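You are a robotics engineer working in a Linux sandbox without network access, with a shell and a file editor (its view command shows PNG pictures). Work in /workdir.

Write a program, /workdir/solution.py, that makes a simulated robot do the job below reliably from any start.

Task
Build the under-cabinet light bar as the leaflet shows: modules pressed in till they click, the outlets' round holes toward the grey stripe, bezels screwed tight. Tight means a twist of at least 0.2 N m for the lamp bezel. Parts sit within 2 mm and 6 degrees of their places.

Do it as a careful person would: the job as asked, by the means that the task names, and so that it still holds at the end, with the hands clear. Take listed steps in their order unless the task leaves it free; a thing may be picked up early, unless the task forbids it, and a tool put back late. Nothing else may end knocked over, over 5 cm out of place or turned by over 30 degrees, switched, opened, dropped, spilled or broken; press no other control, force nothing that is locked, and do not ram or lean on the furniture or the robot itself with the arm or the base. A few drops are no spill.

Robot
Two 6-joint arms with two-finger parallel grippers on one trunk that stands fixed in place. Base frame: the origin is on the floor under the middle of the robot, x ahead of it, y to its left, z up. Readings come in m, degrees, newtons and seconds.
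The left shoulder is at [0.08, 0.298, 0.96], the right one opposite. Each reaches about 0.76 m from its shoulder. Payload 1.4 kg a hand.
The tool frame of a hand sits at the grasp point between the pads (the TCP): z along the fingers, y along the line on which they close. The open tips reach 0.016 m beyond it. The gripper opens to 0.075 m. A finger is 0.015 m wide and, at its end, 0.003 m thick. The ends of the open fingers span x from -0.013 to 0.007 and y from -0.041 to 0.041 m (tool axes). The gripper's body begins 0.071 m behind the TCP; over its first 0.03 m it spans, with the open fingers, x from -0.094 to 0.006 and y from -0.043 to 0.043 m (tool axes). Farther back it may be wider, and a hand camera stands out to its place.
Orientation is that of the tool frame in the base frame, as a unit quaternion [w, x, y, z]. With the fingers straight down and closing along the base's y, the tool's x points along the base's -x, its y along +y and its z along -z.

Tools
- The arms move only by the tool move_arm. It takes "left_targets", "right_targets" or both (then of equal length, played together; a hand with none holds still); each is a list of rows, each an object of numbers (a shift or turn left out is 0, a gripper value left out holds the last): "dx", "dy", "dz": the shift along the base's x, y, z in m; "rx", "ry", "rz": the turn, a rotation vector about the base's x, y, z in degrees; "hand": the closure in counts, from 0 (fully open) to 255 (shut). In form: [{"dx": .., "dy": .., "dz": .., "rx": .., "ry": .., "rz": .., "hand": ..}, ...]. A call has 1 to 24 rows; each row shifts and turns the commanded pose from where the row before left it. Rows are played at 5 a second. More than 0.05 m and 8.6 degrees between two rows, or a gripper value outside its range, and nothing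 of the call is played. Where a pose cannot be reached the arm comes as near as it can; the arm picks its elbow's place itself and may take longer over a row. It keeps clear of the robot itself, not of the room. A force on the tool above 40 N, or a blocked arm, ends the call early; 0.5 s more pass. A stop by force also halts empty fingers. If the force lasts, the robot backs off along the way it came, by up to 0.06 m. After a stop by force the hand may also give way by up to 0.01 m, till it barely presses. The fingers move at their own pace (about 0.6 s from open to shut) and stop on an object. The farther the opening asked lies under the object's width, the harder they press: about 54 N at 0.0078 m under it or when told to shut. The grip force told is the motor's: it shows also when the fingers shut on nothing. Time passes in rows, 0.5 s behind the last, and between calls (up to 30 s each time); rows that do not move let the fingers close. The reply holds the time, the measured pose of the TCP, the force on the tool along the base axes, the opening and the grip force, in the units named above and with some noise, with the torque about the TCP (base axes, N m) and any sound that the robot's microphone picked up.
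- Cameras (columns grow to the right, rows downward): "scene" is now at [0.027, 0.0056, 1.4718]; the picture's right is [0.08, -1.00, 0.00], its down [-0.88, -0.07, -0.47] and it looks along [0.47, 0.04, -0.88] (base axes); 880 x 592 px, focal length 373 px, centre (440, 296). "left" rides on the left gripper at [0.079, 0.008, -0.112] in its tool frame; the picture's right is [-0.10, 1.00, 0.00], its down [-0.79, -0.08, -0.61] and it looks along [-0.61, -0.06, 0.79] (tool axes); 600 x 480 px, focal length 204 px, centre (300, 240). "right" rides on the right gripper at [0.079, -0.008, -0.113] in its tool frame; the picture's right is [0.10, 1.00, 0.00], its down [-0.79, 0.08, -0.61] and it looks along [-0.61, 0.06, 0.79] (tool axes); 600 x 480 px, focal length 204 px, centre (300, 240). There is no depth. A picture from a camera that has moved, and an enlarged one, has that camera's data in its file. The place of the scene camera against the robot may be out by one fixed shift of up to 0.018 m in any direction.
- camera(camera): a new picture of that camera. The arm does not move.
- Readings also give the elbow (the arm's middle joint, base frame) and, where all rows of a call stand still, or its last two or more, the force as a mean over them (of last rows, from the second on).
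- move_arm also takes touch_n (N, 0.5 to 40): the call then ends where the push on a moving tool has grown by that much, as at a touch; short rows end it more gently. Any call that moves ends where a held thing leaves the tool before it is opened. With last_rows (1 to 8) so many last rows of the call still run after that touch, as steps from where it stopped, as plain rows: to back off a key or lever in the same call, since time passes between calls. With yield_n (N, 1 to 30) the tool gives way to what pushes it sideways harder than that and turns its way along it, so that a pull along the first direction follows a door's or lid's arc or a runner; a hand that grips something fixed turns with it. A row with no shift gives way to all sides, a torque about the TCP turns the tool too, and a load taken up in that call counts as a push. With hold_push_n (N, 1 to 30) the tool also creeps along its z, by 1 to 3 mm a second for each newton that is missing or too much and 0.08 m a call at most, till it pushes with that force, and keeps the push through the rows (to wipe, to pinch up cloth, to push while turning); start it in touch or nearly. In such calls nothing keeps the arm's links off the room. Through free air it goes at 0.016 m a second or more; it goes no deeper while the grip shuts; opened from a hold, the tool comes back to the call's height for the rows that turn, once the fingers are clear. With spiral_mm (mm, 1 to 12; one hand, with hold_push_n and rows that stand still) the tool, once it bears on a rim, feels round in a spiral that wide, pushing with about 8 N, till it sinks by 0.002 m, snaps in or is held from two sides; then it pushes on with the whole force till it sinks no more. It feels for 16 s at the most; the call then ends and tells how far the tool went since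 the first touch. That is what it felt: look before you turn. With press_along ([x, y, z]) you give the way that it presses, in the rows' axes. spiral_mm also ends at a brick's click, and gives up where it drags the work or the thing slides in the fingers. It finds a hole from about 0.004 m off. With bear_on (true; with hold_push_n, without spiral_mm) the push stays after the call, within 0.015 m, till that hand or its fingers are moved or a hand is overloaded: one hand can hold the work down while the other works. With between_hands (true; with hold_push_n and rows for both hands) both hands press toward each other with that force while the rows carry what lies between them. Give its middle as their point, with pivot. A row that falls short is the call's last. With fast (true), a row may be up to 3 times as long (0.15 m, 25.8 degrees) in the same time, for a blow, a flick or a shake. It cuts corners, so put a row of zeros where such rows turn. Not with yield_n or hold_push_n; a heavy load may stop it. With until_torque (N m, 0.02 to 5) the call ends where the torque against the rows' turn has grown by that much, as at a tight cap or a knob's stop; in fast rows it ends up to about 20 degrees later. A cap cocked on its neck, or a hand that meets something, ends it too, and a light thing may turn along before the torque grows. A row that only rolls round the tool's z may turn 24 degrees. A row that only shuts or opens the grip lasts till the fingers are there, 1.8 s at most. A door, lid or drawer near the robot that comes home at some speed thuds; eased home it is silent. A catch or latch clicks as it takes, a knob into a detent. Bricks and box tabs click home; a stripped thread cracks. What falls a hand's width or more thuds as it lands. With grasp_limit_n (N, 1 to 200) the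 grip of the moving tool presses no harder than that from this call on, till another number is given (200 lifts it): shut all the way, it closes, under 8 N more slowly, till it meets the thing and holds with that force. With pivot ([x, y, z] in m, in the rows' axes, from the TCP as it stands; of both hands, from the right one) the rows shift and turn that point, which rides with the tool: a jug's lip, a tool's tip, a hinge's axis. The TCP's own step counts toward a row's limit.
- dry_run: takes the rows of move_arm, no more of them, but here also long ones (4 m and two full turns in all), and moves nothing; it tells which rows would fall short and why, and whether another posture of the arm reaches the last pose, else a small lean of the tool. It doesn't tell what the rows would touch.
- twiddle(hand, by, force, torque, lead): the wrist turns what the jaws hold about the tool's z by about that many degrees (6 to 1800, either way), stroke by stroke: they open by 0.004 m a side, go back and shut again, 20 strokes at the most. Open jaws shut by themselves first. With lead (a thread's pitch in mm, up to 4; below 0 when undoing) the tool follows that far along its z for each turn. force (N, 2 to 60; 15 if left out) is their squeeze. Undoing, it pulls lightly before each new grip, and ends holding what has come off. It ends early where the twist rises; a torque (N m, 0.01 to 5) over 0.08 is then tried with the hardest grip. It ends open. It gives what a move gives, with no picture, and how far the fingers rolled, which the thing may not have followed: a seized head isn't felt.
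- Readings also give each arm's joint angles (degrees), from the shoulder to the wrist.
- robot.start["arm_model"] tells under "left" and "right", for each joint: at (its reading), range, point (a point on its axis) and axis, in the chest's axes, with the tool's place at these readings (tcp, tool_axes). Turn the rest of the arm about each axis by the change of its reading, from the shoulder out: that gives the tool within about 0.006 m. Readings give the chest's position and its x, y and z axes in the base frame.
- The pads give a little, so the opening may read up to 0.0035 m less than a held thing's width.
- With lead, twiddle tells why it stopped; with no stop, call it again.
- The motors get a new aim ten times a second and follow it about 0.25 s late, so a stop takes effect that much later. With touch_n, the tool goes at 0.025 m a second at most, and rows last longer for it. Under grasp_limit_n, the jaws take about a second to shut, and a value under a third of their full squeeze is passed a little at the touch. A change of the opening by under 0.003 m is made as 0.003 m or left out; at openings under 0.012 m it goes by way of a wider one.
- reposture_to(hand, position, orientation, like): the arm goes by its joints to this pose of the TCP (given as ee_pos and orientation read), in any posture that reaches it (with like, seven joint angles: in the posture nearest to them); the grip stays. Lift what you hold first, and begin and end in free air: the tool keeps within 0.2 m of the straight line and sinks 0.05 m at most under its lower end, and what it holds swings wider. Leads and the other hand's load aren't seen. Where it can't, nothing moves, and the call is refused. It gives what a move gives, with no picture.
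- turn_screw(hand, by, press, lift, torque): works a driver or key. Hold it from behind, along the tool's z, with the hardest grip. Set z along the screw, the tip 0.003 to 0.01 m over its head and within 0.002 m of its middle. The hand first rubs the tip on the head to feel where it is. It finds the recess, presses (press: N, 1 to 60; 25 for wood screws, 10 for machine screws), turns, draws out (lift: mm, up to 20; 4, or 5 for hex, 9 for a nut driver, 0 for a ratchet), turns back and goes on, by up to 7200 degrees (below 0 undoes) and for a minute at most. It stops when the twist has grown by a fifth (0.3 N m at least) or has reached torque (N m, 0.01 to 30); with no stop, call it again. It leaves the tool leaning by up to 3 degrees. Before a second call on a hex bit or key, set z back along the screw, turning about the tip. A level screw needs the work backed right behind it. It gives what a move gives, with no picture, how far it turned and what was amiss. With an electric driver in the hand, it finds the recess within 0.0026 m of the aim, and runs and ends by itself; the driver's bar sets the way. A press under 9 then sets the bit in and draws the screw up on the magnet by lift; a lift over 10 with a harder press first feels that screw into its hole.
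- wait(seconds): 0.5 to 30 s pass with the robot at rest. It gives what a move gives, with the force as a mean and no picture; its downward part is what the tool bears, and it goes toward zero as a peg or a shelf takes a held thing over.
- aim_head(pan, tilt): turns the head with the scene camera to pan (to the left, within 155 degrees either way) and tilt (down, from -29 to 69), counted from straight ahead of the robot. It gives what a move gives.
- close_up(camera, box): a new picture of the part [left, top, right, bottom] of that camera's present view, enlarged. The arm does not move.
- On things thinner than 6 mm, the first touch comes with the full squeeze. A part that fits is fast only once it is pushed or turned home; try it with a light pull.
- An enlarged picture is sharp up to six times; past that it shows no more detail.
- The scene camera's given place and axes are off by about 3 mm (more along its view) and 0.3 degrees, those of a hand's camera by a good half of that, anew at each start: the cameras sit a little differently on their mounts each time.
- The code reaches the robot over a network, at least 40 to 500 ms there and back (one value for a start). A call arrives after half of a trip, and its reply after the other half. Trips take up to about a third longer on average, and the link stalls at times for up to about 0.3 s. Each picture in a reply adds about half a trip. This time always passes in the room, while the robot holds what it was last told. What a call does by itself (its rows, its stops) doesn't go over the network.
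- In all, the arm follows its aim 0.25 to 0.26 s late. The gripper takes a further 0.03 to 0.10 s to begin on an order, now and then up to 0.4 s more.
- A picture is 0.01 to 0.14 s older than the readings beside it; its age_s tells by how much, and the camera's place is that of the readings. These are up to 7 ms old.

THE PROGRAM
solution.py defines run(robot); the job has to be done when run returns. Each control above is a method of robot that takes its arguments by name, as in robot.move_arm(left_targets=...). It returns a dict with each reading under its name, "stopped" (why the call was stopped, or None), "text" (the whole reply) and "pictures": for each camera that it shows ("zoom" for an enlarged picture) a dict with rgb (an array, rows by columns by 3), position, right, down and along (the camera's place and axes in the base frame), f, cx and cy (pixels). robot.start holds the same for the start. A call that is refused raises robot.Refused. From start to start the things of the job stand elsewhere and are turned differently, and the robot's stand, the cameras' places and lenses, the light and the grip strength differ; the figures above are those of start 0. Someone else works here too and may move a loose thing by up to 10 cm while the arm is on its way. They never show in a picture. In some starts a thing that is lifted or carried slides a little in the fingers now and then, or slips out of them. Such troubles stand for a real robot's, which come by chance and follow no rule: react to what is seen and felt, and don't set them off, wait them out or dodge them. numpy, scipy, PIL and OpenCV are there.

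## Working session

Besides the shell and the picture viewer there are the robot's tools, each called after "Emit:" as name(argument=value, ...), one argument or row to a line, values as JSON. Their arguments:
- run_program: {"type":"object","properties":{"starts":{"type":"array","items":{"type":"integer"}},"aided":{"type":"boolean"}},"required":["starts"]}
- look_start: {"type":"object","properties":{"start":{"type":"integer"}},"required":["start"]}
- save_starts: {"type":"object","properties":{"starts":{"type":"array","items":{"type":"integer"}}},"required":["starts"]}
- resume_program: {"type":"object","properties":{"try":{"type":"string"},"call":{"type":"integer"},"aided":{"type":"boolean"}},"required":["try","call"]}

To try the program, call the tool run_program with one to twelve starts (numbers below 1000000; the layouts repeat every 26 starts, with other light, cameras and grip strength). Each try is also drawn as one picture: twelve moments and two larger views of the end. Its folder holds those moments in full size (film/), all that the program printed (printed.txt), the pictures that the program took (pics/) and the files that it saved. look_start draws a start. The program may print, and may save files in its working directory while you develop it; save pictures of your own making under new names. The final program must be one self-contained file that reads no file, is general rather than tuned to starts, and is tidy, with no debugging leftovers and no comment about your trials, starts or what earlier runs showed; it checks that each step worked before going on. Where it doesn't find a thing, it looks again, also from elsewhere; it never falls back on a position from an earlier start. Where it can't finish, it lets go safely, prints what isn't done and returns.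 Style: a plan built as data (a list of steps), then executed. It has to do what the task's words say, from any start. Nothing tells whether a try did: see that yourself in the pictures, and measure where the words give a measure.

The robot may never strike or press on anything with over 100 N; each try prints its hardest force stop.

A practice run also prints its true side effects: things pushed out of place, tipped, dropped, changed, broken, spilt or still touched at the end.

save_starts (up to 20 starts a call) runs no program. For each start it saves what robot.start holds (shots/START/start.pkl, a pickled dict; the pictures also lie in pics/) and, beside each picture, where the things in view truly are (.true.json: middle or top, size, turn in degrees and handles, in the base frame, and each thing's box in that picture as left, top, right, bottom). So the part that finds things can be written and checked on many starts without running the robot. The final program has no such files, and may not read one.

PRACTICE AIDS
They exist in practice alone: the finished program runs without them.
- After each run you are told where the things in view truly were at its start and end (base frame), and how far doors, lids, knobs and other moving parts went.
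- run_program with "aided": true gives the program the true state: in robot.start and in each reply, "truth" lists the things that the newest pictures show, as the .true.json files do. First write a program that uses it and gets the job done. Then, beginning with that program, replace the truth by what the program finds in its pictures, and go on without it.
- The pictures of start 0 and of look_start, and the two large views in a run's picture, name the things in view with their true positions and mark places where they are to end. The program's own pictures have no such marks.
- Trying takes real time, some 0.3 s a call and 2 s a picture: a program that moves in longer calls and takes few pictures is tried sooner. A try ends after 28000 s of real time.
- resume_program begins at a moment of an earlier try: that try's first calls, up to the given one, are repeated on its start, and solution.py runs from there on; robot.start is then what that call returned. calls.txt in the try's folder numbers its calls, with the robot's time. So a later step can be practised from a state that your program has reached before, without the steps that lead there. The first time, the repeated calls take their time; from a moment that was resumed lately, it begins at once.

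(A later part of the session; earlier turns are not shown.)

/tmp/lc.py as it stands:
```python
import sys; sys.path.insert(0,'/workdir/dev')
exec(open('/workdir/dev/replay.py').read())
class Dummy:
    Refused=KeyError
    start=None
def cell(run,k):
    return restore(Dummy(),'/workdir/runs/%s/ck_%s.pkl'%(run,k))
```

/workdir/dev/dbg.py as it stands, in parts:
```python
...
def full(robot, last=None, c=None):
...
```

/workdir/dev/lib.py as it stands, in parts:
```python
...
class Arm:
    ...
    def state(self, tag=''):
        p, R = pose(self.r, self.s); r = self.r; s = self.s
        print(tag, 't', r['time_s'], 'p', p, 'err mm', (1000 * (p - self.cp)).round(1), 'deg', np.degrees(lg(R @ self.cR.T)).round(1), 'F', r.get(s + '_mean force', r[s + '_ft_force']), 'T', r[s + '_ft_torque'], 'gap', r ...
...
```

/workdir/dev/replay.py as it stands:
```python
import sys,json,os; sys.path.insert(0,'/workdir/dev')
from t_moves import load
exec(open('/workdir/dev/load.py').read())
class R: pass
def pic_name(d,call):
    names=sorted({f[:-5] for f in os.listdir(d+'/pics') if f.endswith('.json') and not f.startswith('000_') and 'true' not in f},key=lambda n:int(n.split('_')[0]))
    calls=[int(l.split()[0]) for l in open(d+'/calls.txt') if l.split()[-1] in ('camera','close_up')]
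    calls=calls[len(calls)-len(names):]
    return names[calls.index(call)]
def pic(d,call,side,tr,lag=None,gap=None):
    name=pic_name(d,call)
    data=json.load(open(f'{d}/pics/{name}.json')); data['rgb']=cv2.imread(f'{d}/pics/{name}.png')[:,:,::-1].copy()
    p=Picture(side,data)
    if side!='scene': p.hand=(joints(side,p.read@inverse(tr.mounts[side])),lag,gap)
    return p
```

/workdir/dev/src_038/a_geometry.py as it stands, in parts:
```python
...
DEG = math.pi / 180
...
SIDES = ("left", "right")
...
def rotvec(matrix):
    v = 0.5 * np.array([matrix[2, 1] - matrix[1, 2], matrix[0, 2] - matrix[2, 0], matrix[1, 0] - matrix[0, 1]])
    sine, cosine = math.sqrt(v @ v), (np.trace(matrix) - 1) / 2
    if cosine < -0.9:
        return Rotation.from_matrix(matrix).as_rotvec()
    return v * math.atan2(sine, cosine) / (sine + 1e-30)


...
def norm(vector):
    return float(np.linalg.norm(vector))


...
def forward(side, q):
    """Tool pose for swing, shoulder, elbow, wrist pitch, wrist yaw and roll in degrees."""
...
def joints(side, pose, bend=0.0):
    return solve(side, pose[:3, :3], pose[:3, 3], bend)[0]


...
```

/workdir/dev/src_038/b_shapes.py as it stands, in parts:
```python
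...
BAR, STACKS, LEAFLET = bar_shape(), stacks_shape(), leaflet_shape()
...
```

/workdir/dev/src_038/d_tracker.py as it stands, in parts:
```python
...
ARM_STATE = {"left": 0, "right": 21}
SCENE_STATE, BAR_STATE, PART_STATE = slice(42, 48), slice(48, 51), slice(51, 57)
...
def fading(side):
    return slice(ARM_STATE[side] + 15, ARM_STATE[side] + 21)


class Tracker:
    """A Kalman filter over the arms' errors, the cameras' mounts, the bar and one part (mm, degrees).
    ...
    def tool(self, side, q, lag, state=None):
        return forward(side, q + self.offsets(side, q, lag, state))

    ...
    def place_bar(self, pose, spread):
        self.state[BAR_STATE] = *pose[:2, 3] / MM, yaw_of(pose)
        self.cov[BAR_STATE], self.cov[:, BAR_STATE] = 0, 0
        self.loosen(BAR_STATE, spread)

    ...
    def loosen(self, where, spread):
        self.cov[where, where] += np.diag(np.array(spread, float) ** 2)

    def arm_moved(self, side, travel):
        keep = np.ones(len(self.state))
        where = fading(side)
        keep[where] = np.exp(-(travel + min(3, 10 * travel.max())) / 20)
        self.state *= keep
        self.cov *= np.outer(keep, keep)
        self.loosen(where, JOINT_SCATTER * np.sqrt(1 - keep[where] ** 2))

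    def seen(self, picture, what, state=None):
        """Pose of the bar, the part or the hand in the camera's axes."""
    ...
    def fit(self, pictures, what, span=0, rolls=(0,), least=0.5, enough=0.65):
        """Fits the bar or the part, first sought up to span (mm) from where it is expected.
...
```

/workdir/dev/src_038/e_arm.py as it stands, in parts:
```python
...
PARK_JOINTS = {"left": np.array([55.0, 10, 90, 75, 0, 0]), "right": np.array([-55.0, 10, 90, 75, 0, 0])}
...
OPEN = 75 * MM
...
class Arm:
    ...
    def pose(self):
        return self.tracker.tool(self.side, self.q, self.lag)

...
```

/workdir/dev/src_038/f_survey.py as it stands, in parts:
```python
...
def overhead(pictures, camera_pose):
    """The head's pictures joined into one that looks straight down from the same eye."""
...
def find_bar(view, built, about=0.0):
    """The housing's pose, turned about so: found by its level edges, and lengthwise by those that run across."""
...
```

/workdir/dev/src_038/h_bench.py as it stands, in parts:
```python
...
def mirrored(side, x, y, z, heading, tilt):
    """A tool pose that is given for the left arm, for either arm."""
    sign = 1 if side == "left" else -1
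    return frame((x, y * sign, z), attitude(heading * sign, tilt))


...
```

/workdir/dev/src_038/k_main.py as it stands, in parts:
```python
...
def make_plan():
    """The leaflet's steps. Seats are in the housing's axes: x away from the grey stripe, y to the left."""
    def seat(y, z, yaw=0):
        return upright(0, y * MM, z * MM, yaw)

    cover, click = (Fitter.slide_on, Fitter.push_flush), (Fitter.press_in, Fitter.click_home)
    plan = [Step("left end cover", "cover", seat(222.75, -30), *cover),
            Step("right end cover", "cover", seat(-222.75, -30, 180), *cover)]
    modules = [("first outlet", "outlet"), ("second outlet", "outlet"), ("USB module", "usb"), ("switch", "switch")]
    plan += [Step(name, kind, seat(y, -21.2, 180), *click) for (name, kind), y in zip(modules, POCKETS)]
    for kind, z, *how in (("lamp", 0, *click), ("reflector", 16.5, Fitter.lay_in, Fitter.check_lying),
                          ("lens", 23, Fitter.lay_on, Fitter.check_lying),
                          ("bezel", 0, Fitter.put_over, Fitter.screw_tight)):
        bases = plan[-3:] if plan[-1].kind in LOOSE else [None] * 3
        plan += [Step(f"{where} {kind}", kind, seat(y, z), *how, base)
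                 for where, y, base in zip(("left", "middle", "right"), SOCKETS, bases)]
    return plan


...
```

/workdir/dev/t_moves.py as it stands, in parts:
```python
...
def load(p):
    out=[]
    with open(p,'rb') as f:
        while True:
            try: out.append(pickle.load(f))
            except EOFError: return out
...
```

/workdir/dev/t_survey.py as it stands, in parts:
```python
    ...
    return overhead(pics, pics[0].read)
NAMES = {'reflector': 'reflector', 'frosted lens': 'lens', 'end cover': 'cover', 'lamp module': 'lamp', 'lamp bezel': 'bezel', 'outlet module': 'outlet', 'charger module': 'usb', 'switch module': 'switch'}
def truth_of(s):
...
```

View /tmp/s.png

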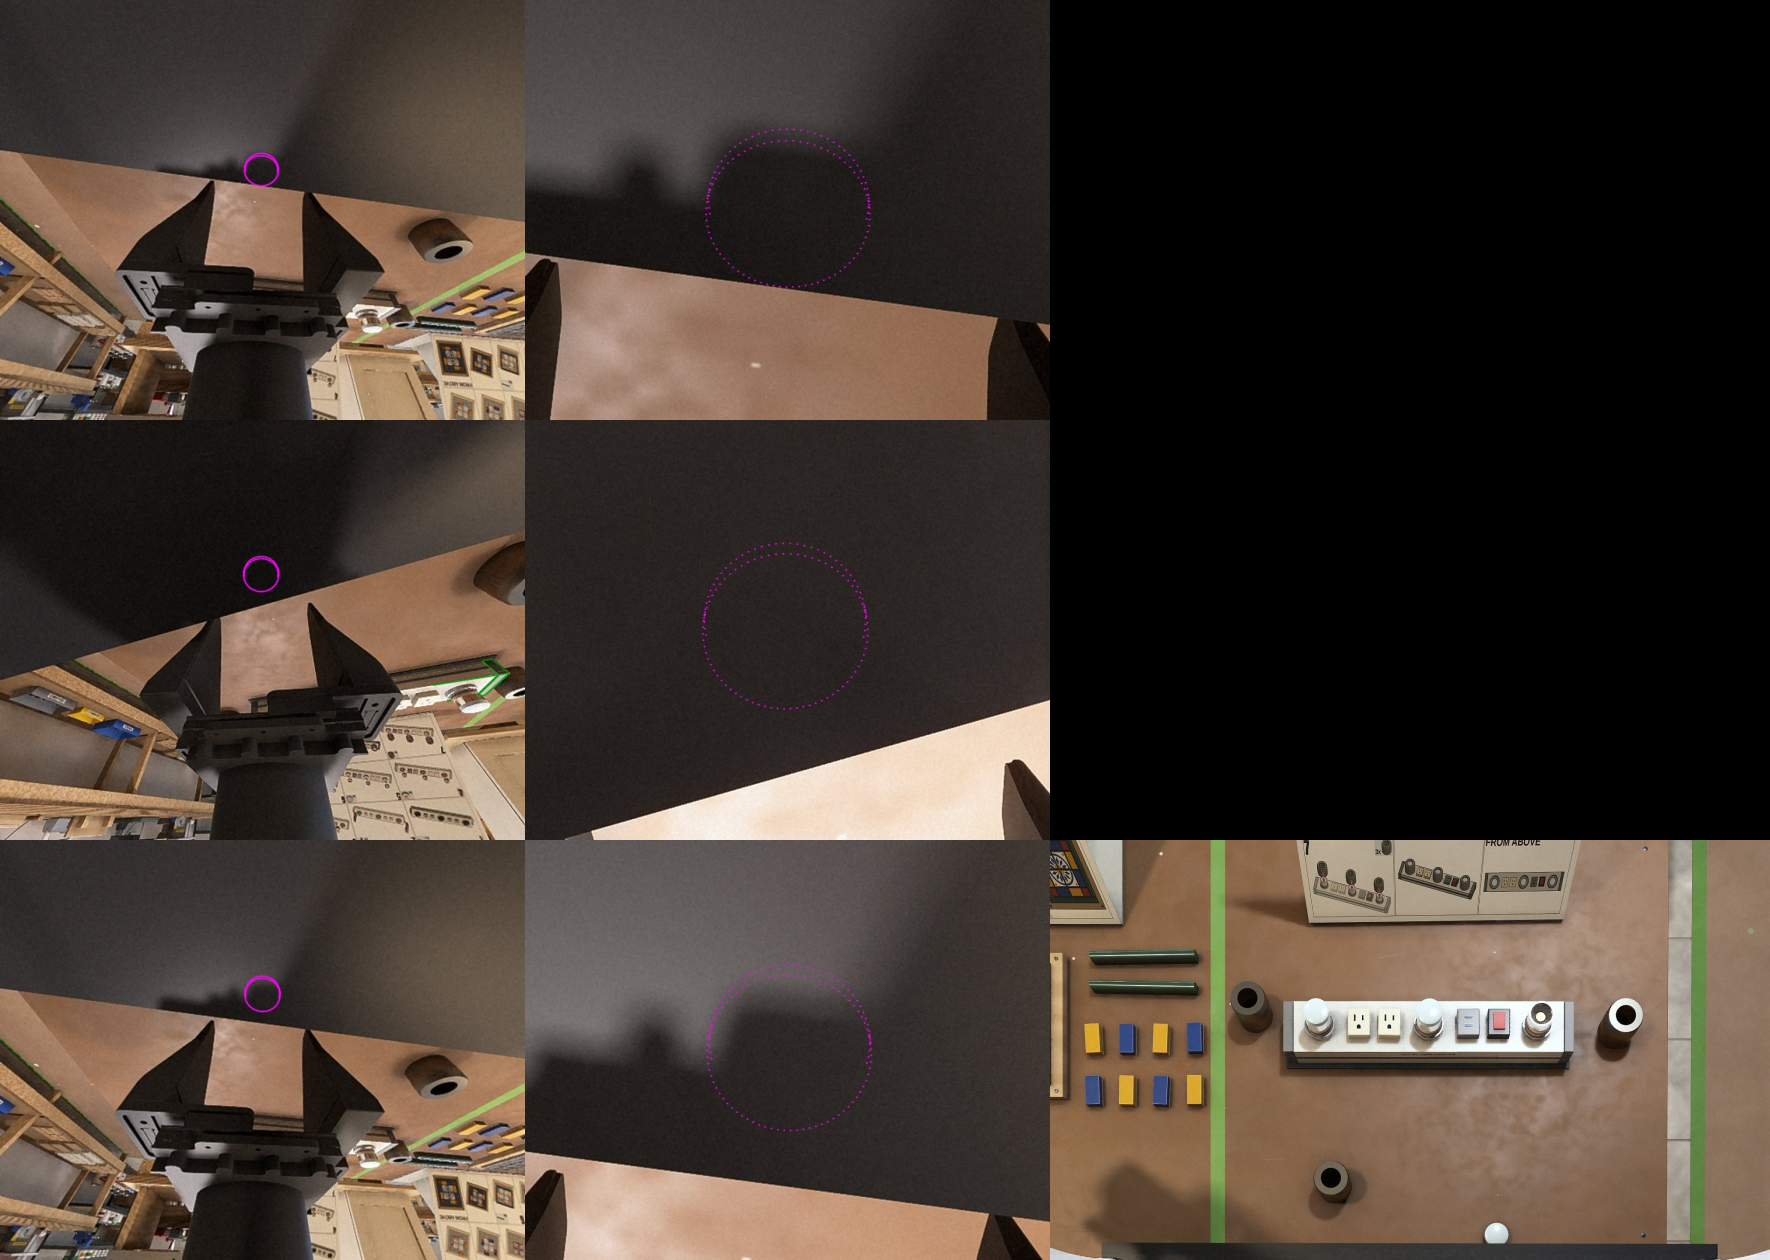

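```bash
cd /workdir; cat > /tmp/t_gauge.py <<'E'
exec(open('/tmp/lc.py').read())
L=pickle.load(open('/workdir/dev/layouts.pkl','rb'))
print(type(L), list(L)[:14] if isinstance(L,dict) else len(L))
x=L[11]; print(type(x)); print(str(x)[:1500])
E
python /tmp/t_gauge.py; ls shots | head -40; ls shots/0 shots/0/pics 2>/dev/null; ls runs/*/ck_0.pkl
```

```text
<class 'list'> 12
<class 'tuple'>
(array([[ 1. , -0. ,  0. ,  0.5],
       [ 0. ,  1. ,  0. , -0. ],
       [ 0. ,  0. ,  1. ,  0.8],
       [ 0. ,  0. ,  0. ,  1. ]]), [('lens', array([[ 1. , -0. ,  0. ,  0.3],
       [ 0. ,  1. ,  0. , -0.2],
       [ 0. ,  0. ,  1. ,  0.7],
       [ 0. ,  0. ,  0. ,  1. ]])), ('bezel', array([[ 1. , -0. ,  0. ,  0.5],
       [ 0. ,  1. ,  0. , -0.3],
       [ 0. ,  0. ,  1. ,  0.7],
       [ 0. ,  0. ,  0. ,  1. ]])), ('lamp', array([[ 1. , -0. ,  0. ,  0.2],
       [ 0. ,  1. ,  0. ,  0.2],
       [ 0. ,  0. ,  1. ,  0.7],
       [ 0. ,  0. ,  0. ,  1. ]])), ('lens', array([[ 1. , -0. ,  0. ,  0.6],
       [ 0. ,  1. ,  0. , -0.3],
       [ 0. ,  0. ,  1. ,  0.7],
       [ 0. ,  0. ,  0. ,  1. ]])), ('lamp', array([[ 1. , -0. ,  0. ,  0.4],
       [ 0. ,  1. ,  0. ,  0.1],
       [ 0. ,  0. ,  1. ,  0.7],
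       [ 0. ,  0. ,  0. ,  1. ]])), ('lamp', array([[ 1. , -0. ,  0. ,  0.4],
       [ 0. ,  1. ,  0. ,  0. ],
       [ 0. ,  0. ,  1. ,  0.7],
       [ 0. ,  0. ,  0. ,  1. ]])), ('lens', array([[ 1. , -0. ,  0. ,  0.6],
       [ 0. ,  1. ,  0. , -0.2],
       [ 0. ,  0. ,  1. ,  0.7],
       [ 0. ,  0. ,  0. ,  1. ]])), ('bezel', array([[ 1. , -0. ,  0. ,  0.3],
       [ 0. ,  1. ,  0. ,  0.1],
       [ 0. ,  0. ,  1. ,  0.7],
       [ 0. ,  0. ,  0. ,  1. ]])), ('bezel', array([[ 1. , -0. ,  0. ,  0.6],
       [ 0. ,  1. ,  0. ,  0.3],
       [ 0. ,  0. ,  1. ,  0.7],
       [ 0. ,  0. ,  0. ,  1. ]])), ('reflector', array([[ 1. , -0. ,  0. ,  0.4],
       [ 0. ,  1. 
0
1
10
11
12
2
3
4
5
6
7
8
9
shots/0:
pics
start.pkl

shots/0/pics:
000_left.json
000_left.png
000_left.true.json
000_right.json
000_right.png
000_right.true.json
000_scene.json
000_scene.png
000_scene.true.json
runs/026_start0/ck_0.pkl
runs/026_start1/ck_0.pkl
runs/026_start2/ck_0.pkl
runs/026_start7/ck_0.pkl
runs/028_start0/ck_0.pkl
runs/028_start1/ck_0.pkl
runs/028_start2/ck_0.pkl
runs/028_start7/ck_0.pkl
runs/030_start0/ck_0.pkl
runs/030_start2/ck_0.pkl
runs/030_start3/ck_0.pkl
runs/030_start7/ck_0.pkl
runs/032_start1/ck_0.pkl
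runs/032_start4/ck_0.pkl
runs/032_start5/ck_0.pkl
runs/032_start9/ck_0.pkl
runs/034_start10/ck_0.pkl
runs/034_start11/ck_0.pkl
runs/034_start6/ck_0.pkl
runs/034_start8/ck_0.pkl
runs/035_start26/ck_0.pkl
runs/035_start28/ck_0.pkl
runs/035_start29/ck_0.pkl
runs/035_start33/ck_0.pkl
runs/036_start36/ck_0.pkl
runs/036_start37/ck_0.pkl
runs/036_start38/ck_0.pkl
runs/036_start52/ck_0.pkl
runs/037_start26/ck_0.pkl
runs/037_start28/ck_0.pkl
runs/037_start29/ck_0.pkl
runs/037_start33/ck_0.pkl
runs/038_start59/ck_0.pkl
runs/038_start62/ck_0.pkl
runs/038_start63/ck_0.pkl
runs/038_start64/ck_0.pkl
```

```bash
cd /workdir; cat > /tmp/t_gauge.py <<'E'
exec(open('/tmp/lc.py').read())
import json
np.set_printoptions(precision=1,linewidth=220,suppress=True)
NAMES={'reflector':'reflector','frosted lens':'lens','end cover':'cover','lamp module':'lamp','lamp bezel':'bezel','outlet module':'outlet'}
def truth_of(start):
    t=json.load(open(f'/workdir/shots/{start%26}/pics/000_scene.true.json'))
    t=t if isinstance(t,list) else t.get('things',t)
    return [(NAMES[x['name']],np.array(x.get('centre',x.get('middle')))) for x in t if x['name'] in NAMES]
out=[]
for f in sorted(glob.glob('/workdir/runs/03[02-9]*/ck_0.pkl')):
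    name=f.split('/')[-2]; s=int(name.split('start')[1])
    try: c=cell(name,0)
    except Exception as e: print(name,'x',repr(e)[:60]); continue
    T=truth_of(s); A=[];B=[]
    for p in c.parts:
        cand=[v for k,v in T if k==p.kind]
        if not cand: continue
        v=min(cand,key=lambda v:norm(v[:2]-p.pose[:2,3]))
        if norm(v[:2]-p.pose[:2,3])<0.04: A.append(p.pose[:2,3]);B.append(v[:2])
    A,B=np.array(A),np.array(B); a,b=A.mean(0),B.mean(0)
    z=((B-b)@(1,1j))@np.conj((A-a)@(1,1j))/np.sum((A-a)**2)
    bar=c.tracker.state[BAR_STATE]; w=z*((bar[:2]/1000-a)@(1,1j))+b@(1,1j)
    true=np.array([w.real*1000,w.imag*1000,bar[2]+np.angle(z)/DEG])
    res=np.abs(z*((A-a)@(1,1j))-(B-b)@(1,1j)).max()*1000
    tr=c.tracker; S=tr.cov[BAR_STATE,BAR_STATE]
    K=tr.cov[:,BAR_STATE]@np.linalg.inv(S+np.diag([1,1,.1])**2)
    st=tr.state+K@(true-bar)
    print(name[:3],'%2d'%s,len(A),'res %.1f scale %.3f'%(res,abs(z)),'err',bar-true,'sd',np.sqrt(np.diag(S)),'L',st[:9],'R',st[21:30],'S',st[42:45])
    out.append((name,true,st,tr.state,tr.cov))
pickle.dump(out,open('/tmp/gauge.pkl','wb'))
X=np.array([o[2][:21] for o in out]+[o[2][21:42] for o in out])
np.set_printoptions(precision=2)
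print(X.mean(0)[:15]);print(X.std(0)[:15]); print(np.array([o[2][42:48] for o in out]).std(0))
E
python /tmp/t_gauge.py
```

```text
030  0 16 res 1.6 scale 1.001 err [ 1.2 -1.7 -0.2] sd [1.3 2.4 0.2] L [-0.8 -0.4 -0.1 -0.4 -1.6  0.7  0.4  0.2  2.1] R [ 1.2  0.6 -0.9  0.6  2.9 -3.   0.2  0.2  2.2] S [-4.6  1.6 -4.6]
030  2 16 res 1.1 scale 1.000 err [ 3.5 -4.1 -0.4] sd [1.4 2.4 0.2] L [-0.6 -1.5  1.4 -2.3 -0.5  0.9  0.5  0.2  1.8] R [-0.   0.8 -1.1  0.7 -0.  -2.5  0.2  0.2  3.1] S [  1.3   4.5 -10.2]
030  3 16 res 1.1 scale 1.000 err [-2.6 -1.  -0.4] sd [1.3 2.4 0.2] L [-0.5 -1.1  0.8 -0.4 -1.6 -1.4  0.5  0.2  2.1] R [ 0.   1.5 -1.7  2.4  0.5  1.9  0.1  0.2  2.8] S [ 6.1  0.7 -7.6]
030  7 16 res 1.5 scale 1.001 err [10.6  6.2  0.6] sd [1.4 2.6 0.2] L [ 0.5 -0.7  0.4 -1.   1.  -0.5  0.3  0.2  2. ] R [-0.4 -2.7  3.  -4.2 -1.6  0.9  0.6  0.2  2. ] S [ 5.  -4.8 -5.1]
032  1 16 res 2.1 scale 0.999 err [-3.5 10.1  1.1] sd [1.5 2.5 0.2] L [ 0.   2.6 -3.   3.4 -0.8 -0.1 -0.1  0.1  2.6] R [-0.2 -1.9  2.  -2.4 -1.3  1.4  0.5  0.2  2.2] S [ 4.7  2.8 -7.1]
032  4 16 res 1.0 scale 0.999 err [ 5.9 -4.1 -0.6] sd [1.5 2.5 0.2] L [-1.2 -2.3  2.6 -3.7 -2.3  1.1  0.5  0.2  1.9] R [-0.4  0.4 -0.8  0.2 -0.2  2.4  0.3  0.2  2.7] S [-5.2  5.1 -4.2]
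032  5 16 res 0.8 scale 1.000 err [-2.4  0.7  0. ] sd [1.4 2.4 0.2] L [-1.   0.3 -0.6  0.8 -2.6  0.6  0.1  0.1  2.1] R [ 0.2 -0.2  0.2  0.1  0.6 -0.9  0.2  0.2  2.1] S [ 0.2 -3.  -9. ]
032  9 16 res 1.1 scale 0.999 err [ 1.5 13.8  1.1] sd [1.4 2.6 0.2] L [ 0.   1.4 -1.9  1.9 -0.8  0.6  0.2  0.2  2.4] R [-0.8 -3.4  3.4 -3.7 -2.7  1.8  0.8  0.2  2. ] S [-1.5 -7.8 -4.9]
034 10 16 res 2.9 scale 0.998 err [ 15.1 -10.6  -1.1] sd [1.5 2.7 0.2] L [ 0.8 -5.   5.1 -6.6  3.6  1.2  0.7  0.3  1.5] R [ 0.4  0.1 -0.4 -0.8  0.5 -0.4  0.3  0.2  2.3] S [ 0.7 -6.6 -3.9]
034 11 16 res 1.2 scale 1.001 err [ 2.2 -0.4 -0. ] sd [1.4 2.5 0.2] L [-0.7 -0.2  0.1 -0.4 -1.4  2.   0.3  0.2  2.5] R [ 0.3 -0.1 -0.1 -0.6  0.1 -2.9  0.4  0.2  2.6] S [ 0.4 -0.  -7.5]
034  6 16 res 1.5 scale 1.000 err [-11.7   4.    0.4] sd [1.4 2.4 0.2] L [-0.3  2.7 -3.   4.3 -1.9 -0.1 -0.3  0.1  2.6] R [-0.1  0.6 -0.6  1.6 -0.3 -2.4  0.2  0.1  2.1] S [ -5.3  -4.7 -12.7]
034  8 16 res 1.7 scale 1.000 err [1.8 7.3 0.8] sd [1.4 2.6 0.2] L [-0.3  1.5 -2.   1.9 -1.1  0.9  0.2  0.2  2.6] R [ 0.6 -2.   1.9 -2.5  0.9 -0.8  0.5  0.2  2.1] S [-1.   0.8 -4.1]
035 26 16 res 1.6 scale 1.000 err [ 1.9 -2.5 -0.2] sd [1.4 2.4 0.2] L [-0.8 -0.6  0.2 -0.7 -1.6  0.9  0.4  0.1  2. ] R [ 1.2 -0.1 -0.1  0.1  3.  -2.9  0.2  0.1  2. ] S [-7.6 -5.9 -3.5]
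035 28 14 res 1.2 scale 0.999 err [ 1.6 -6.4 -0.7] sd [0.7 1.1 0.1] L [-0.9 -1.6  1.1 -1.9 -0.8  0.9  0.7  0.1  3.2] R [-0.6  1.3 -1.3  1.  -0.2 -2.6 -0.1  0.2  2.7] S [ 8.1 -3.7 -3.4]
035 29 16 res 1.6 scale 0.999 err [-2.6 -4.9 -0.6] sd [1.4 2.4 0.2] L [-0.6 -0.6  0.3 -0.1 -1.6 -1.3  0.4  0.2  2.3] R [-0.1  1.3 -1.7  2.5  0.6  1.8  0.2  0.2  2.8] S [-3.3 -0.9 -4.2]
035 33 16 res 1.3 scale 0.999 err [10.8  6.5  0.5] sd [1.4 2.7 0.2] L [ 0.4  0.1 -0.5 -0.5  0.9 -0.4  0.3  0.2  2.3] R [-0.5 -2.7  2.9 -4.  -1.6  1.   0.6  0.2  1.9] S [-1.2 -1.1 -8.7]
036 36 16 res 2.8 scale 0.998 err [14.2 -9.7 -1.1] sd [1.5 2.7 0.2] L [ 0.8 -5.   5.1 -6.7  3.6  1.4  0.7  0.3  1.6] R [ 0.2  0.2 -0.7 -0.6  0.3 -0.5  0.4  0.2  2.4] S [-5.6 -9.7 -1.5]
036 37 16 res 1.5 scale 1.001 err [2.5 1.5 0.1] sd [1.4 2.5 0.2] L [-0.5  0.2 -0.4  0.1 -1.3  1.8  0.2  0.2  2.6] R [ 0.4 -0.2  0.1 -0.8  0.1 -3.1  0.3  0.1  2. ] S [ -4.   -1.  -12.4]
036 38 16 res 1.2 scale 1.001 err [-12.8  -0.7  -0.2] sd [1.4 2.6 0.2] L [-0.3  1.6 -1.8  3.1 -1.2  2.6 -0.   0.1  2.1] R [-0.5  2.8 -2.8  3.9 -0.2 -1.3  0.   0.1  2.9] S [ -7.    6.4 -12.1]
036 52 16 res 1.7 scale 1.001 err [ 1.9 -2.3 -0.3] sd [1.4 2.4 0.2] L [-0.8 -0.5  0.2 -0.6 -1.6  0.9  0.3  0.2  1.9] R [ 1.4  0.4 -0.7  0.5  3.  -3.1  0.2  0.1  1.8] S [ 6.2 -6.5 -5.2]
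037 26 16 res 1.3 scale 1.001 err [ 2.1 -2.4 -0.2] sd [1.4 2.4 0.2] L [-0.8 -0.5  0.2 -0.7 -1.6  0.9  0.4  0.1  2. ] R [ 1.2 -0.  -0.2  0.2  3.  -2.9  0.2  0.1  2. ] S [-7.5 -6.3 -3.5]
037 28 16 res 1.1 scale 0.999 err [ 2.7 -4.2 -0.5] sd [1.5 2.5 0.2] L [-0.6 -1.8  1.5 -2.2 -0.5  0.9  0.5  0.2  2.1] R [-0.2  1.5 -2.   1.5 -0.4 -2.4  0.1  0.2  3. ] S [ 6.2 -2.8 -3.6]
037 29 16 res 1.4 scale 0.998 err [-2.7 -4.9 -0.6] sd [1.4 2.4 0.2] L [-0.6 -0.7  0.3 -0.1 -1.6 -1.3  0.4  0.2  2.2] R [-0.1  1.3 -1.7  2.5  0.6  1.8  0.2  0.2  2.7] S [-3.2 -1.  -4.1]
037 33 16 res 1.6 scale 0.999 err [11.2  6.9  0.5] sd [1.4 2.7 0.2] L [ 0.4  0.2 -0.6 -0.5  0.9 -0.4  0.3  0.2  2.3] R [-0.5 -2.8  3.  -4.1 -1.6  1.   0.6  0.2  2. ] S [-1.2 -1.4 -8.6]
038 59 16 res 1.3 scale 1.000 err [11.3  4.7  0.6] sd [1.5 2.8 0.2] L [ 0.4 -0.2 -0.2 -0.7  1.  -0.4  0.3  0.2  2.5] R [-0.5 -3.4  3.7 -4.5 -1.5  1.   0.7  0.2  2. ] S [-3.2 -7.8 -3.5]
038 62 16 res 1.6 scale 0.998 err [16.  -9.2 -1.1] sd [1.5 2.9 0.2] L [ 0.7 -5.2  5.5 -6.9  3.5  1.2  0.7  0.3  1.9] R [ 0.4 -0.3  0.1 -1.2  0.5 -0.5  0.3  0.2  2.4] S [  7.2  -4.4 -12. ]
038 63 16 res 1.4 scale 0.995 err [ 3.1 -0.5 -0.2] sd [1.4 2.6 0.2] L [-0.7 -0.4  0.2 -0.5 -1.6  1.8  0.2  0.2  2.4] R [ 0.4 -0.3  0.2 -0.9  0.2 -2.9  0.3  0.2  2.5] S [-1.1  5.1 -9.6]
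038 64 16 res 1.1 scale 0.999 err [-10.5   1.1  -0.3] sd [1.5 2.7 0.2] L [-0.3  1.6 -1.9  2.9 -1.2  2.5  0.   0.1  2. ] R [-0.5  1.9 -1.5  3.   0.2 -1.6 -0.2  0.1  2.5] S [  3.2   2.7 -10.9]
[-0.1  -0.38  0.2  -0.5  -0.17 -0.06  0.3   0.18  2.27 -0.    0.66 -0.1   0.05  0.01  0.  ]
[0.61 1.82 1.96 2.53 1.6  1.69 0.22 0.04 0.37 0.93 1.72 1.38 0.07 0.08 0.07]
[4.66 4.31 3.29 0.18 0.13 0.16]
```

```bash
cd /workdir; cat > /tmp/t_gauge2.py <<'E'
exec(open('/tmp/lc.py').read())
np.set_printoptions(precision=1,linewidth=250,suppress=True)
out=pickle.load(open('/tmp/gauge.pkl','rb')); tr=Tracker(); seen=set()
for name,true,st,est,cov in out[::-1]:
    s=int(name.split('start')[1])%26
    if s in seen: continue
    seen.add(s)
    for side in SIDES:
        q=joints(side,mirrored(side,0.5,0.16,0.87,-20,20)); o=ARM_STATE[side]
        d=lambda state:(tr.tool(side,q,np.zeros(6),state)-forward(side,q))[:3,3]*1000
        r=rotvec(tr.tool(side,q,np.zeros(6),est)[:3,:3]@forward(side,q)[:3,:3].T)/DEG
        print('%2d'%s,side[0],'est',est[o:o+9],'mount',est[o+9:o+12],'pos est',d(est),'true',d(st),'rot',r)
E
python /tmp/t_gauge2.py | sort -n; sed -n 110,165p src/a_geometry.py
```

```text
 0 l est [-0.9 -0.  -0.4 -0.5 -1.6  0.9  0.3  0.1  2. ] mount [ 0.5 -0.4 -0.5] pos est [ 2.5 -3.4  0.2] true [ 1.1 -1.4  0.4] rot [ 1.5 -1.1 -1.2]
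 0 r est [ 1.  -0.1 -0.2  0.2  2.9 -3.   0.2  0.1  2. ] mount [ 0.6 -1.3 -1.2] pos est [ 0.7 -2.9 -0.1] true [ 0.1 -0.8 -0. ] rot [-3.7 -1.   2.7]
 1 l est [ 0.9  1.1 -1.2  2.9 -0.8 -0.   0.2  0.2  2.5] mount [-0.3  2.6 -0.1] pos est [-5.7 11.9 -6. ] true [-2.2  3.2 -6.7] rot [1.7 2.8 1.2]
 1 r est [ 0.8 -1.   0.9 -2.1 -1.3  1.6  0.4  0.2  2.3] mount [-1.3  0.1 -1.1] pos est [ 0.3 12.   1.8] true [-0.6  3.1  2.1] rot [ 2.2 -1.  -0.3]
 2 l est [-0.9 -0.9  0.4 -1.9 -0.5  1.   0.4  0.2  2.2] mount [ 0.7  1.5 -0.8] pos est [ 3.9 -7.   3. ] true [ 1.3 -3.3  3.4] rot [ 0.2 -2.  -1.6]
 2 r est [-0.7  1.4 -1.8  1.5 -0.4 -2.5  0.1  0.2  3. ] mount [-1.1  3.2 -0.9] pos est [ 2.2 -5.9 -3.8] true [ 1.7 -2.  -3.9] rot [-0.9  1.   1.8]
 3 l est [-1.2 -0.6  0.3 -0.1 -1.6 -1.5  0.4  0.2  2.3] mount [-0.6  1.4 -2. ] pos est [-3.3 -5.1  0.1] true [-2.  -0.5  0. ] rot [ 1.  -0.2  0.8]
 3 r est [-0.5  0.2 -0.4  2.3  0.6  1.9  0.3  0.2  2.6] mount [-0.1  2.1 -0.4] pos est [-7.1 -7.1 -3.7] true [-3.8 -3.  -4.4] rot [-0.8  2.4 -2.6]
 4 l est [-1.4 -1.   0.9 -3.2 -2.3  1.2  0.4  0.2  2.1] mount [-0.1  1.1  2. ] pos est [ 7.2 -6.6  2.6] true [ 2.2 -3.2  3.3] rot [ 1.6 -3.4 -1.7]
 4 r est [-1.   0.7 -1.3  0.3 -0.2  2.3  0.3  0.2  2.7] mount [-0.3  2.1 -0.8] pos est [ 4.4 -4.4 -2.2] true [ 1.5 -0.3 -1.8] rot [ 0.8  0.6 -3.1]
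 5 l est [-1.  -0.  -0.1  0.7 -2.6  0.6  0.2  0.2  2. ] mount [0.7 0.6 1.5] pos est [-2.9  1.  -1.3] true [-1.4  0.6 -1.5] rot [ 2.8 -0.  -0.6]
 5 r est [ 0.3 -0.5  0.6  0.   0.6 -0.8  0.2  0.2  2.1] mount [0.  1.6 1.5] pos est [-3.6 -0.7 -1.2] true [-2.1 -1.3 -1.5] rot [-0.9  0.2  0.9]
 6 l est [-0.2  0.6 -0.4  3.6 -1.9 -0.3  0.   0.2  2.5] mount [ 0.2  0.1 -1.2] pos est [-13.3   8.2  -5.3] true [-5.6  5.5 -6.5] rot [2.8 3.3 0.8]
 6 r est [ 0.6 -0.4  0.6  1.4 -0.3 -2.2  0.3  0.2  2. ] mount [-0.7  0.1 -0.2] pos est [-10.3   0.4  -3.5] true [-4.5 -3.5 -4.4] rot [-1.   1.8  2.7]
 7 l est [ 1.1  0.8 -1.5 -0.4  1.  -0.1  0.2  0.2  2.7] mount [0.5 1.5 0.2] pos est [ 8.8  3.6 -0.1] true [ 2.9 -1.   0.8] rot [-1.1 -0.5  0.9]
 7 r est [-0.4 -1.2  0.9 -3.7 -1.5  0.7  0.4  0.2  2.2] mount [ 0.7  0.8 -1.8] pos est [10.   5.   4.1] true [1.7 1.8 5.7] rot [ 2.6 -2.7 -0.5]
 8 l est [ 0.4  1.  -1.3  1.7 -1.1  1.   0.2  0.2  2.5] mount [1.7 2.6 0.2] pos est [-0.2  8.  -3.9] true [ 0.1  1.8 -4.2] rot [ 1.9  1.2 -0.2]
 8 r est [ 1.2 -0.9  0.5 -2.1  0.9 -0.8  0.4  0.2  2.2] mount [ 1.6 -0.7 -2.4] pos est [4.1 8.3 2.8] true [1.3 2.2 3.6] rot [-0.4 -2.3  1.5]
 9 l est [ 1.3  0.5 -0.7  1.6 -0.8  0.9  0.3  0.2  2.3] mount [-0.1  0.7 -2.3] pos est [-0.8 14.8 -4.2] true [-0.2  3.4 -4.7] rot [1.6 1.4 0.8]
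 9 r est [ 0.3 -1.6  1.2 -3.2 -2.7  1.9  0.6  0.2  2.3] mount [-0.6  0.4 -1.5] pos est [ 3.8 13.2  4.2] true [-0.5  2.4  5.3] rot [ 3.9 -1.7 -0.6]
10 l est [ 0.4 -1.7  1.  -5.7  3.5  1.6  0.4  0.2  2.4] mount [-0.5 -2.1 -3.2] pos est [ 17.  -11.4  10.3] true [ 3.6 -4.9 12.2] rot [-4.3 -4.9 -2.4]
10 r est [-0.9  1.2 -2.  -0.6  0.5 -0.9  0.2  0.1  2.6] mount [ 0.1  0.8 -1.5] pos est [12.4 -5.9 -0.9] true [3.4 2.4 0.5] rot [-0.5 -1.3 -0.2]
11 l est [-0.7  0.1 -0.4 -0.3 -1.6  1.9  0.2  0.2  2.5] mount [-0.3 -0.2 -1. ] pos est [ 2.5 -0.1 -0.4] true [ 0.3  0.3 -0.1] rot [ 2.  -0.9 -1.9]
11 r est [ 0.3  0.  -0.3 -0.8  0.2 -2.9  0.3  0.2  2.5] mount [ 1.6  1.8 -0.3] pos est [ 3.5  0.7 -0.9] true [ 1.7  1.4 -0.7] rot [-1.  -0.9  2.9]
12 l est [-0.4 -0.1  0.2  2.3 -1.2  2.4  0.3  0.1  1.9] mount [-1.8  0.2  2.4] pos est [-10.5   5.3  -4. ] true [-3.8  5.  -5.1] rot [ 2.7  2.1 -2.2]
12 r est [-0.1  0.4  0.3  2.6  0.2 -1.3 -0.   0.2  2.3] mount [ 1.2 -0.8 -2.5] pos est [-12.7  -6.6  -6.6] true [-5.9 -8.1 -7.9] rot [-1.6  3.1  1. ]

# ---------------------------------------------------------------- kinematics

ARM_BASE = {"left": np.array([0.06, 0.3, 0.96]), "right": np.array([0.06, -0.3, 0.96])}
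SHOULDER, UPPER_ARM, FOREARM, WRIST = 0.02, 0.264, 0.2522, 0.074
HAND = np.array([0.044, 0.0, 0.1663])
JOINT_LOW = np.array([-120, -80, 0, -72, -86, -116])
JOINT_HIGH = np.array([120, 114, 155, 99, 86, 116])


def forward(side, q):
    """Tool pose for swing, shoulder, elbow, wrist pitch, wrist yaw and roll in degrees."""
    a, b, c = q[1] * DEG, (q[1] + q[2]) * DEG, (q[1] + q[2] + q[3]) * DEG
    out = SHOULDER + UPPER_ARM * math.sin(a) + FOREARM * math.sin(b) + WRIST * math.sin(c)
    up = UPPER_ARM * math.cos(a) + FOREARM * math.cos(b) + WRIST * math.cos(c)
    swing = turn(2, q[0])
    rotation = swing @ turn(1, c / DEG) @ turn(0, q[4]) @ turn(2, q[5])
    return frame(ARM_BASE[side] + swing @ (out, 0, up) + rotation @ HAND, rotation)


def solve(side, rotations, positions, bend=0.0):
    """Joint angles and spare reach for one or many tool poses; the elbow keeps at least this bend."""
    w = positions - rotations @ HAND - ARM_BASE[side]
    swing = np.arctan2(w[..., 1], w[..., 0])
    cs, sn = np.cos(swing)[..., None], np.sin(swing)[..., None]
    ahead = cs * rotations[..., 0, :] + sn * rotations[..., 1, :]
    across = cs * rotations[..., 1, :] - sn * rotations[..., 0, :]
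    pitch = np.arctan2(ahead[..., 2], rotations[..., 2, 2]) % (2 * np.pi)
    out = np.hypot(w[..., 0], w[..., 1]) - SHOULDER - WRIST * np.sin(pitch)
    up = w[..., 2] - WRIST * np.cos(pitch)
    span = np.hypot(out, up)
    cosine = (span ** 2 - UPPER_ARM ** 2 - FOREARM ** 2) / (2 * UPPER_ARM * FOREARM)
    elbow = np.arccos(np.clip(cosine, -1, math.cos(bend * DEG)))
    shoulder = np.arctan2(out, up) - np.arctan2(FOREARM * np.sin(elbow), UPPER_ARM + FOREARM * np.cos(elbow))
    q = np.stack([swing, shoulder, elbow, pitch - shoulder - elbow, np.arcsin(np.clip(-across[..., 2], -1, 1)),
                  np.arctan2(across[..., 0], across[..., 1])], -1)
    return q / DEG, UPPER_ARM + FOREARM - span


def joints(side, pose, bend=0.0):
    return solve(side, pose[:3, :3], pose[:3, 3], bend)[0]


def outward(side, pose):
    """The level direction from an arm's base to a place."""
    return unit((pose[:3, 3] - ARM_BASE[side]) * (1, 1, 0))


def jacobian(side, q, point):
    """Shift of a point of the tool (m) and the tool's turn, for a radian of each joint."""
    pose = forward(side, q)
    columns = []
    for nudge in 0.01 * np.eye(6):
        moved = forward(side, q + nudge)
        columns.append(np.r_[apply(moved, point) - apply(pose, point), rotvec(moved[:3, :3] @ pose[:3, :3].T)])
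    return np.array(columns).T / (0.01 * DEG)
```

```bash
cd /workdir; head -32 runs/038_start62/calls.txt | tr '\n' ';'; cat > /tmp/cal.py <<'E'
exec(open('/tmp/lc.py').read())
np.set_printoptions(precision=1,linewidth=250,suppress=True)
G={o[0]:o for o in pickle.load(open('/tmp/gauge.pkl','rb'))}
def cal_pics(name):
    d='/workdir/runs/'+name; c=cell(name,0); tr=c.tracker
    calls=[int(l.split()[0]) for l in open(d+'/calls.txt') if l.split()[-1]=='camera'][:13]
    ps=[pic(d,calls[0],'scene',tr)]; last={s:PARK_JOINTS[s] for s in SIDES}; lag={s:np.zeros(6) for s in SIDES}
    for k,call in enumerate(calls[1:]):
        side=SIDES[k%2]; p=pic(d,call,side,tr,None,OPEN); q=p.hand[0]
        lag[side]=np.where(abs(q-last[side])>1,np.sign(q-last[side]),lag[side]); last[side]=q
        p.hand=(q,lag[side].copy(),OPEN); ps.append(p)
    return c,ps
def replay(c,ps,tr):
    tr.mounts=c.tracker.mounts
    tr.place_bar(find_bar(overhead([ps[0]],ps[0].read),BAR),(30,30,5)); tr.fit([ps[0]],'bar',6)
    fitted=collections.Counter(); sh=[]; fad=[]
    for p in ps[1:]:
        span,rolls=[(40,np.arange(-8,9,2)),(25,np.arange(-6,7,2)),(20,(0,)),(10,(0,))][min(3,fitted[p.camera])]
        tr.arm_moved(p.camera,np.full(6,25.))
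        s=tr.fit([p],'bar',span,rolls,least=0.6); fitted[p.camera]+=s>=0.6; sh.append(s); fad.append(tr.state[fading(p.camera)].copy())
    return np.array(sh),np.array(fad)
E
cat > /tmp/t_cal.py <<'E'
exec(open('/tmp/cal.py').read())
for name in ('038_start62','038_start64'):
    c,ps=cal_pics(name); true,st=G[name][1:3]
    for mode in ('plain','at truth'):
        tr=Tracker()
        if mode!='plain':
            for o in (0,21): tr.state[o:o+6]=st[o:o+6]
        t0=time.time(); sh,fad=replay(c,ps,tr)
        print(name,mode,'err',tr.state[BAR_STATE]-true,'L',tr.state[:6],'R',tr.state[21:27],'share %.2f'%sh.mean(),'fade rms %.3f'%np.sqrt((fad**2).mean()),'%.0fs'%(time.time()-t0))
E
python /tmp/t_cal.py
```

```text
1 1.6 s wait;2 5.0 s move_arm;3 6.0 s aim_head;4 6.1 s camera;5 12.8 s move_arm;6 12.8 s camera;7 13.2 s camera;8 15.4 s move_arm;9 15.5 s camera;10 15.8 s camera;11 19.1 s move_arm;12 19.2 s camera;13 19.4 s camera;14 24.0 s move_arm;15 24.1 s camera;16 24.2 s camera;17 27.1 s move_arm;18 27.2 s camera;19 27.3 s camera;20 29.6 s move_arm;21 29.6 s camera;22 29.8 s camera;23 33.6 s move_arm;24 33.7 s camera;25 33.8 s close_up;26 33.9 s close_up;27 34.0 s close_up;28 34.1 s close_up;29 34.2 s close_up;30 34.2 s close_up;31 46.5 s move_arm;32 47.9 s move_arm;038_start62 plain err [16.  -9.5 -1.2] L [ 0.3 -1.8  1.1 -5.7  3.5  1.5] R [-0.9  1.2 -1.7 -0.7  0.5 -0.9] share 0.93 fade rms 0.057 5s
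038_start62 at truth err [13.5 -5.5 -0.9] L [ 0.6 -3.4  3.3 -6.8  3.5  1.6] R [-0.4  0.9 -1.5 -0.8  0.5 -0.8] share 0.93 fade rms 0.063 4s
038_start64 plain err [-10.7   1.1  -0.1] L [-0.4 -0.2  0.4  2.2 -1.2  2.4] R [-0.2  0.2  0.7  2.4  0.2 -1.3] share 0.92 fade rms 0.059 4s
038_start64 at truth err [-9.2  1.1 -0.1] L [-0.3  0.3 -0.2  2.4 -1.2  2.4] R [-0.2  0.7 -0.   2.8  0.2 -1.3] share 0.92 fade rms 0.063 3s
```

```bash
cd /workdir; cat > /tmp/t_cal.py <<'E'
exec(open('/tmp/cal.py').read())
for name in ('038_start62','038_start64','038_start59','032_start1','032_start9','034_start6','032_start4'):
    c,ps=cal_pics(name); true,st=G[name][1:3]
    for side in SIDES:
        tr=Tracker(); tr.loosen(SCENE_STATE,(30,30,0,0,0,3)); o=ARM_STATE[side]
        sh,fad=replay(c,[p for p in ps if p.camera in ('scene',side)],tr)
        q=joints(side,mirrored(side,0.5,0.16,0.87,-20,20))
        print(name,side[0],'err',tr.state[BAR_STATE]-true,'sd',np.sqrt(np.diag(tr.cov)[BAR_STATE]),tr.state[o:o+12],'pos',(tr.tool(side,q,np.zeros(6))-forward(side,q))[:3,3]*1000,'fade %.3f'%np.sqrt((fad**2).mean()))
E
python /tmp/t_cal.py
```

```text
038_start62 l err [27.1 -2.8 -0.5] sd [5.7 8.9 0.9] [ 1.3 -0.3 -0.8 -5.2  3.5  1.7  0.2  0.2  2.3 -0.5 -1.5 -2.6] pos [25.6 -5.4 10.6] fade 0.050
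038_start62 r err [ 4.9 -3.5 -0.2] sd [4.9 8.8 1. ] [-0.1 -0.5  0.3 -1.3  0.5 -1.1  0.3  0.2  2.2  0.1 -0.4 -1.5] pos [ 4.  -1.9  0.6] fade 0.037
038_start64 l err [-8.3  8.9  0.5] sd [3.5 8.6 1. ] [ 0.5 -0.2  0.4  2.2 -1.2  2.6  0.2  0.1  1.8 -1.7  0.2  2.4] pos [-8.8 13.  -3.6] fade 0.059
038_start64 r err [-11.9  -5.1  -0.3] sd [6.5 7.8 0.9] [-0.8 -0.6  1.7  2.2  0.1 -1.7  0.1  0.2  2.2  0.9 -0.6 -2.2] pos [-15.3 -13.3  -6. ] fade 0.054
038_start59 l err [6.6 0.8 0.1] sd [5.3 8.  0.9] [ 0.6  0.2 -0.8 -0.5  1.  -0.2  0.2  0.1  2.2  0.5  0.8  1. ] pos [6.  0.8 1.6] fade 0.049
038_start59 r err [13.1  6.4  0.6] sd [4.6 8.2 0.9] [-0.3 -0.6  0.2 -3.5 -1.5  0.7  0.4  0.2  2.3  0.6  1.  -2. ] pos [12.4  5.9  3.7] fade 0.046
032_start1 l err [-11.2   6.7   0.5] sd [4.2 7.6 0.9] [ 0.3 -0.5  0.7  2.4 -0.9  0.1  0.3  0.1  2.  -0.4  0.6  0.5] pos [-11.8   8.9  -3.5] fade 0.037
032_start1 r err [7.7 2.  0.3] sd [6.  7.5 0.9] [-0.4 -0.3 -0.1 -2.1 -1.3  1.3  0.3  0.2  2.4 -0.9  0.4 -1.1] pos [7.8 3.  1.4] fade 0.043
032_start9 l err [-2.3  3.9  0.3] sd [4.3 8.6 0.9] [ 0.2 -0.1 -0.   1.2 -0.9  0.6  0.2  0.1  2.1 -0.3 -1.  -0.4] pos [-4.  6. -1.] fade 0.050
032_start9 r err [19.2 11.   0.8] sd [6.1 8.4 0.9] [ 0.1  1.6 -1.5 -4.2 -2.3  2.1 -0.2  0.1  2.2 -0.2  1.   2.2] pos [20.2 11.6  1.4] fade 0.135
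034_start6 l err [-12.2   9.3   0.9] sd [4.  7.3 0.9] [ 0.4 -0.5  0.7  3.2 -1.9 -0.1  0.3  0.2  2.  -0.2 -0.6 -1. ] pos [-14.4  14.   -4. ] fade 0.044
034_start6 r err [-7.2 -1.6  0. ] sd [5.7 7.  0.8] [-0.2 -0.4  0.7  1.2 -0.3 -2.4  0.3  0.2  2.  -0.6  0.3 -0.5] pos [-8.  -5.4 -3.9] fade 0.040
032_start4 l err [12.5  1.6 -0.1] sd [5.7 8.  0.9] [-0.6 -0.5  0.3 -3.2 -2.3  1.4  0.3  0.1  1.9 -0.2  0.8  2.1] pos [12.3 -0.5  2.9] fade 0.048
032_start4 r err [-0.6 -3.1 -0.2] sd [4.9 7.9 1. ] [-0.7 -0.7  0.6 -0.3 -0.2  2.1  0.4  0.2  2.3 -0.4  1.  -0.6] pos [-0.9 -3.9 -1. ] fade 0.042
```

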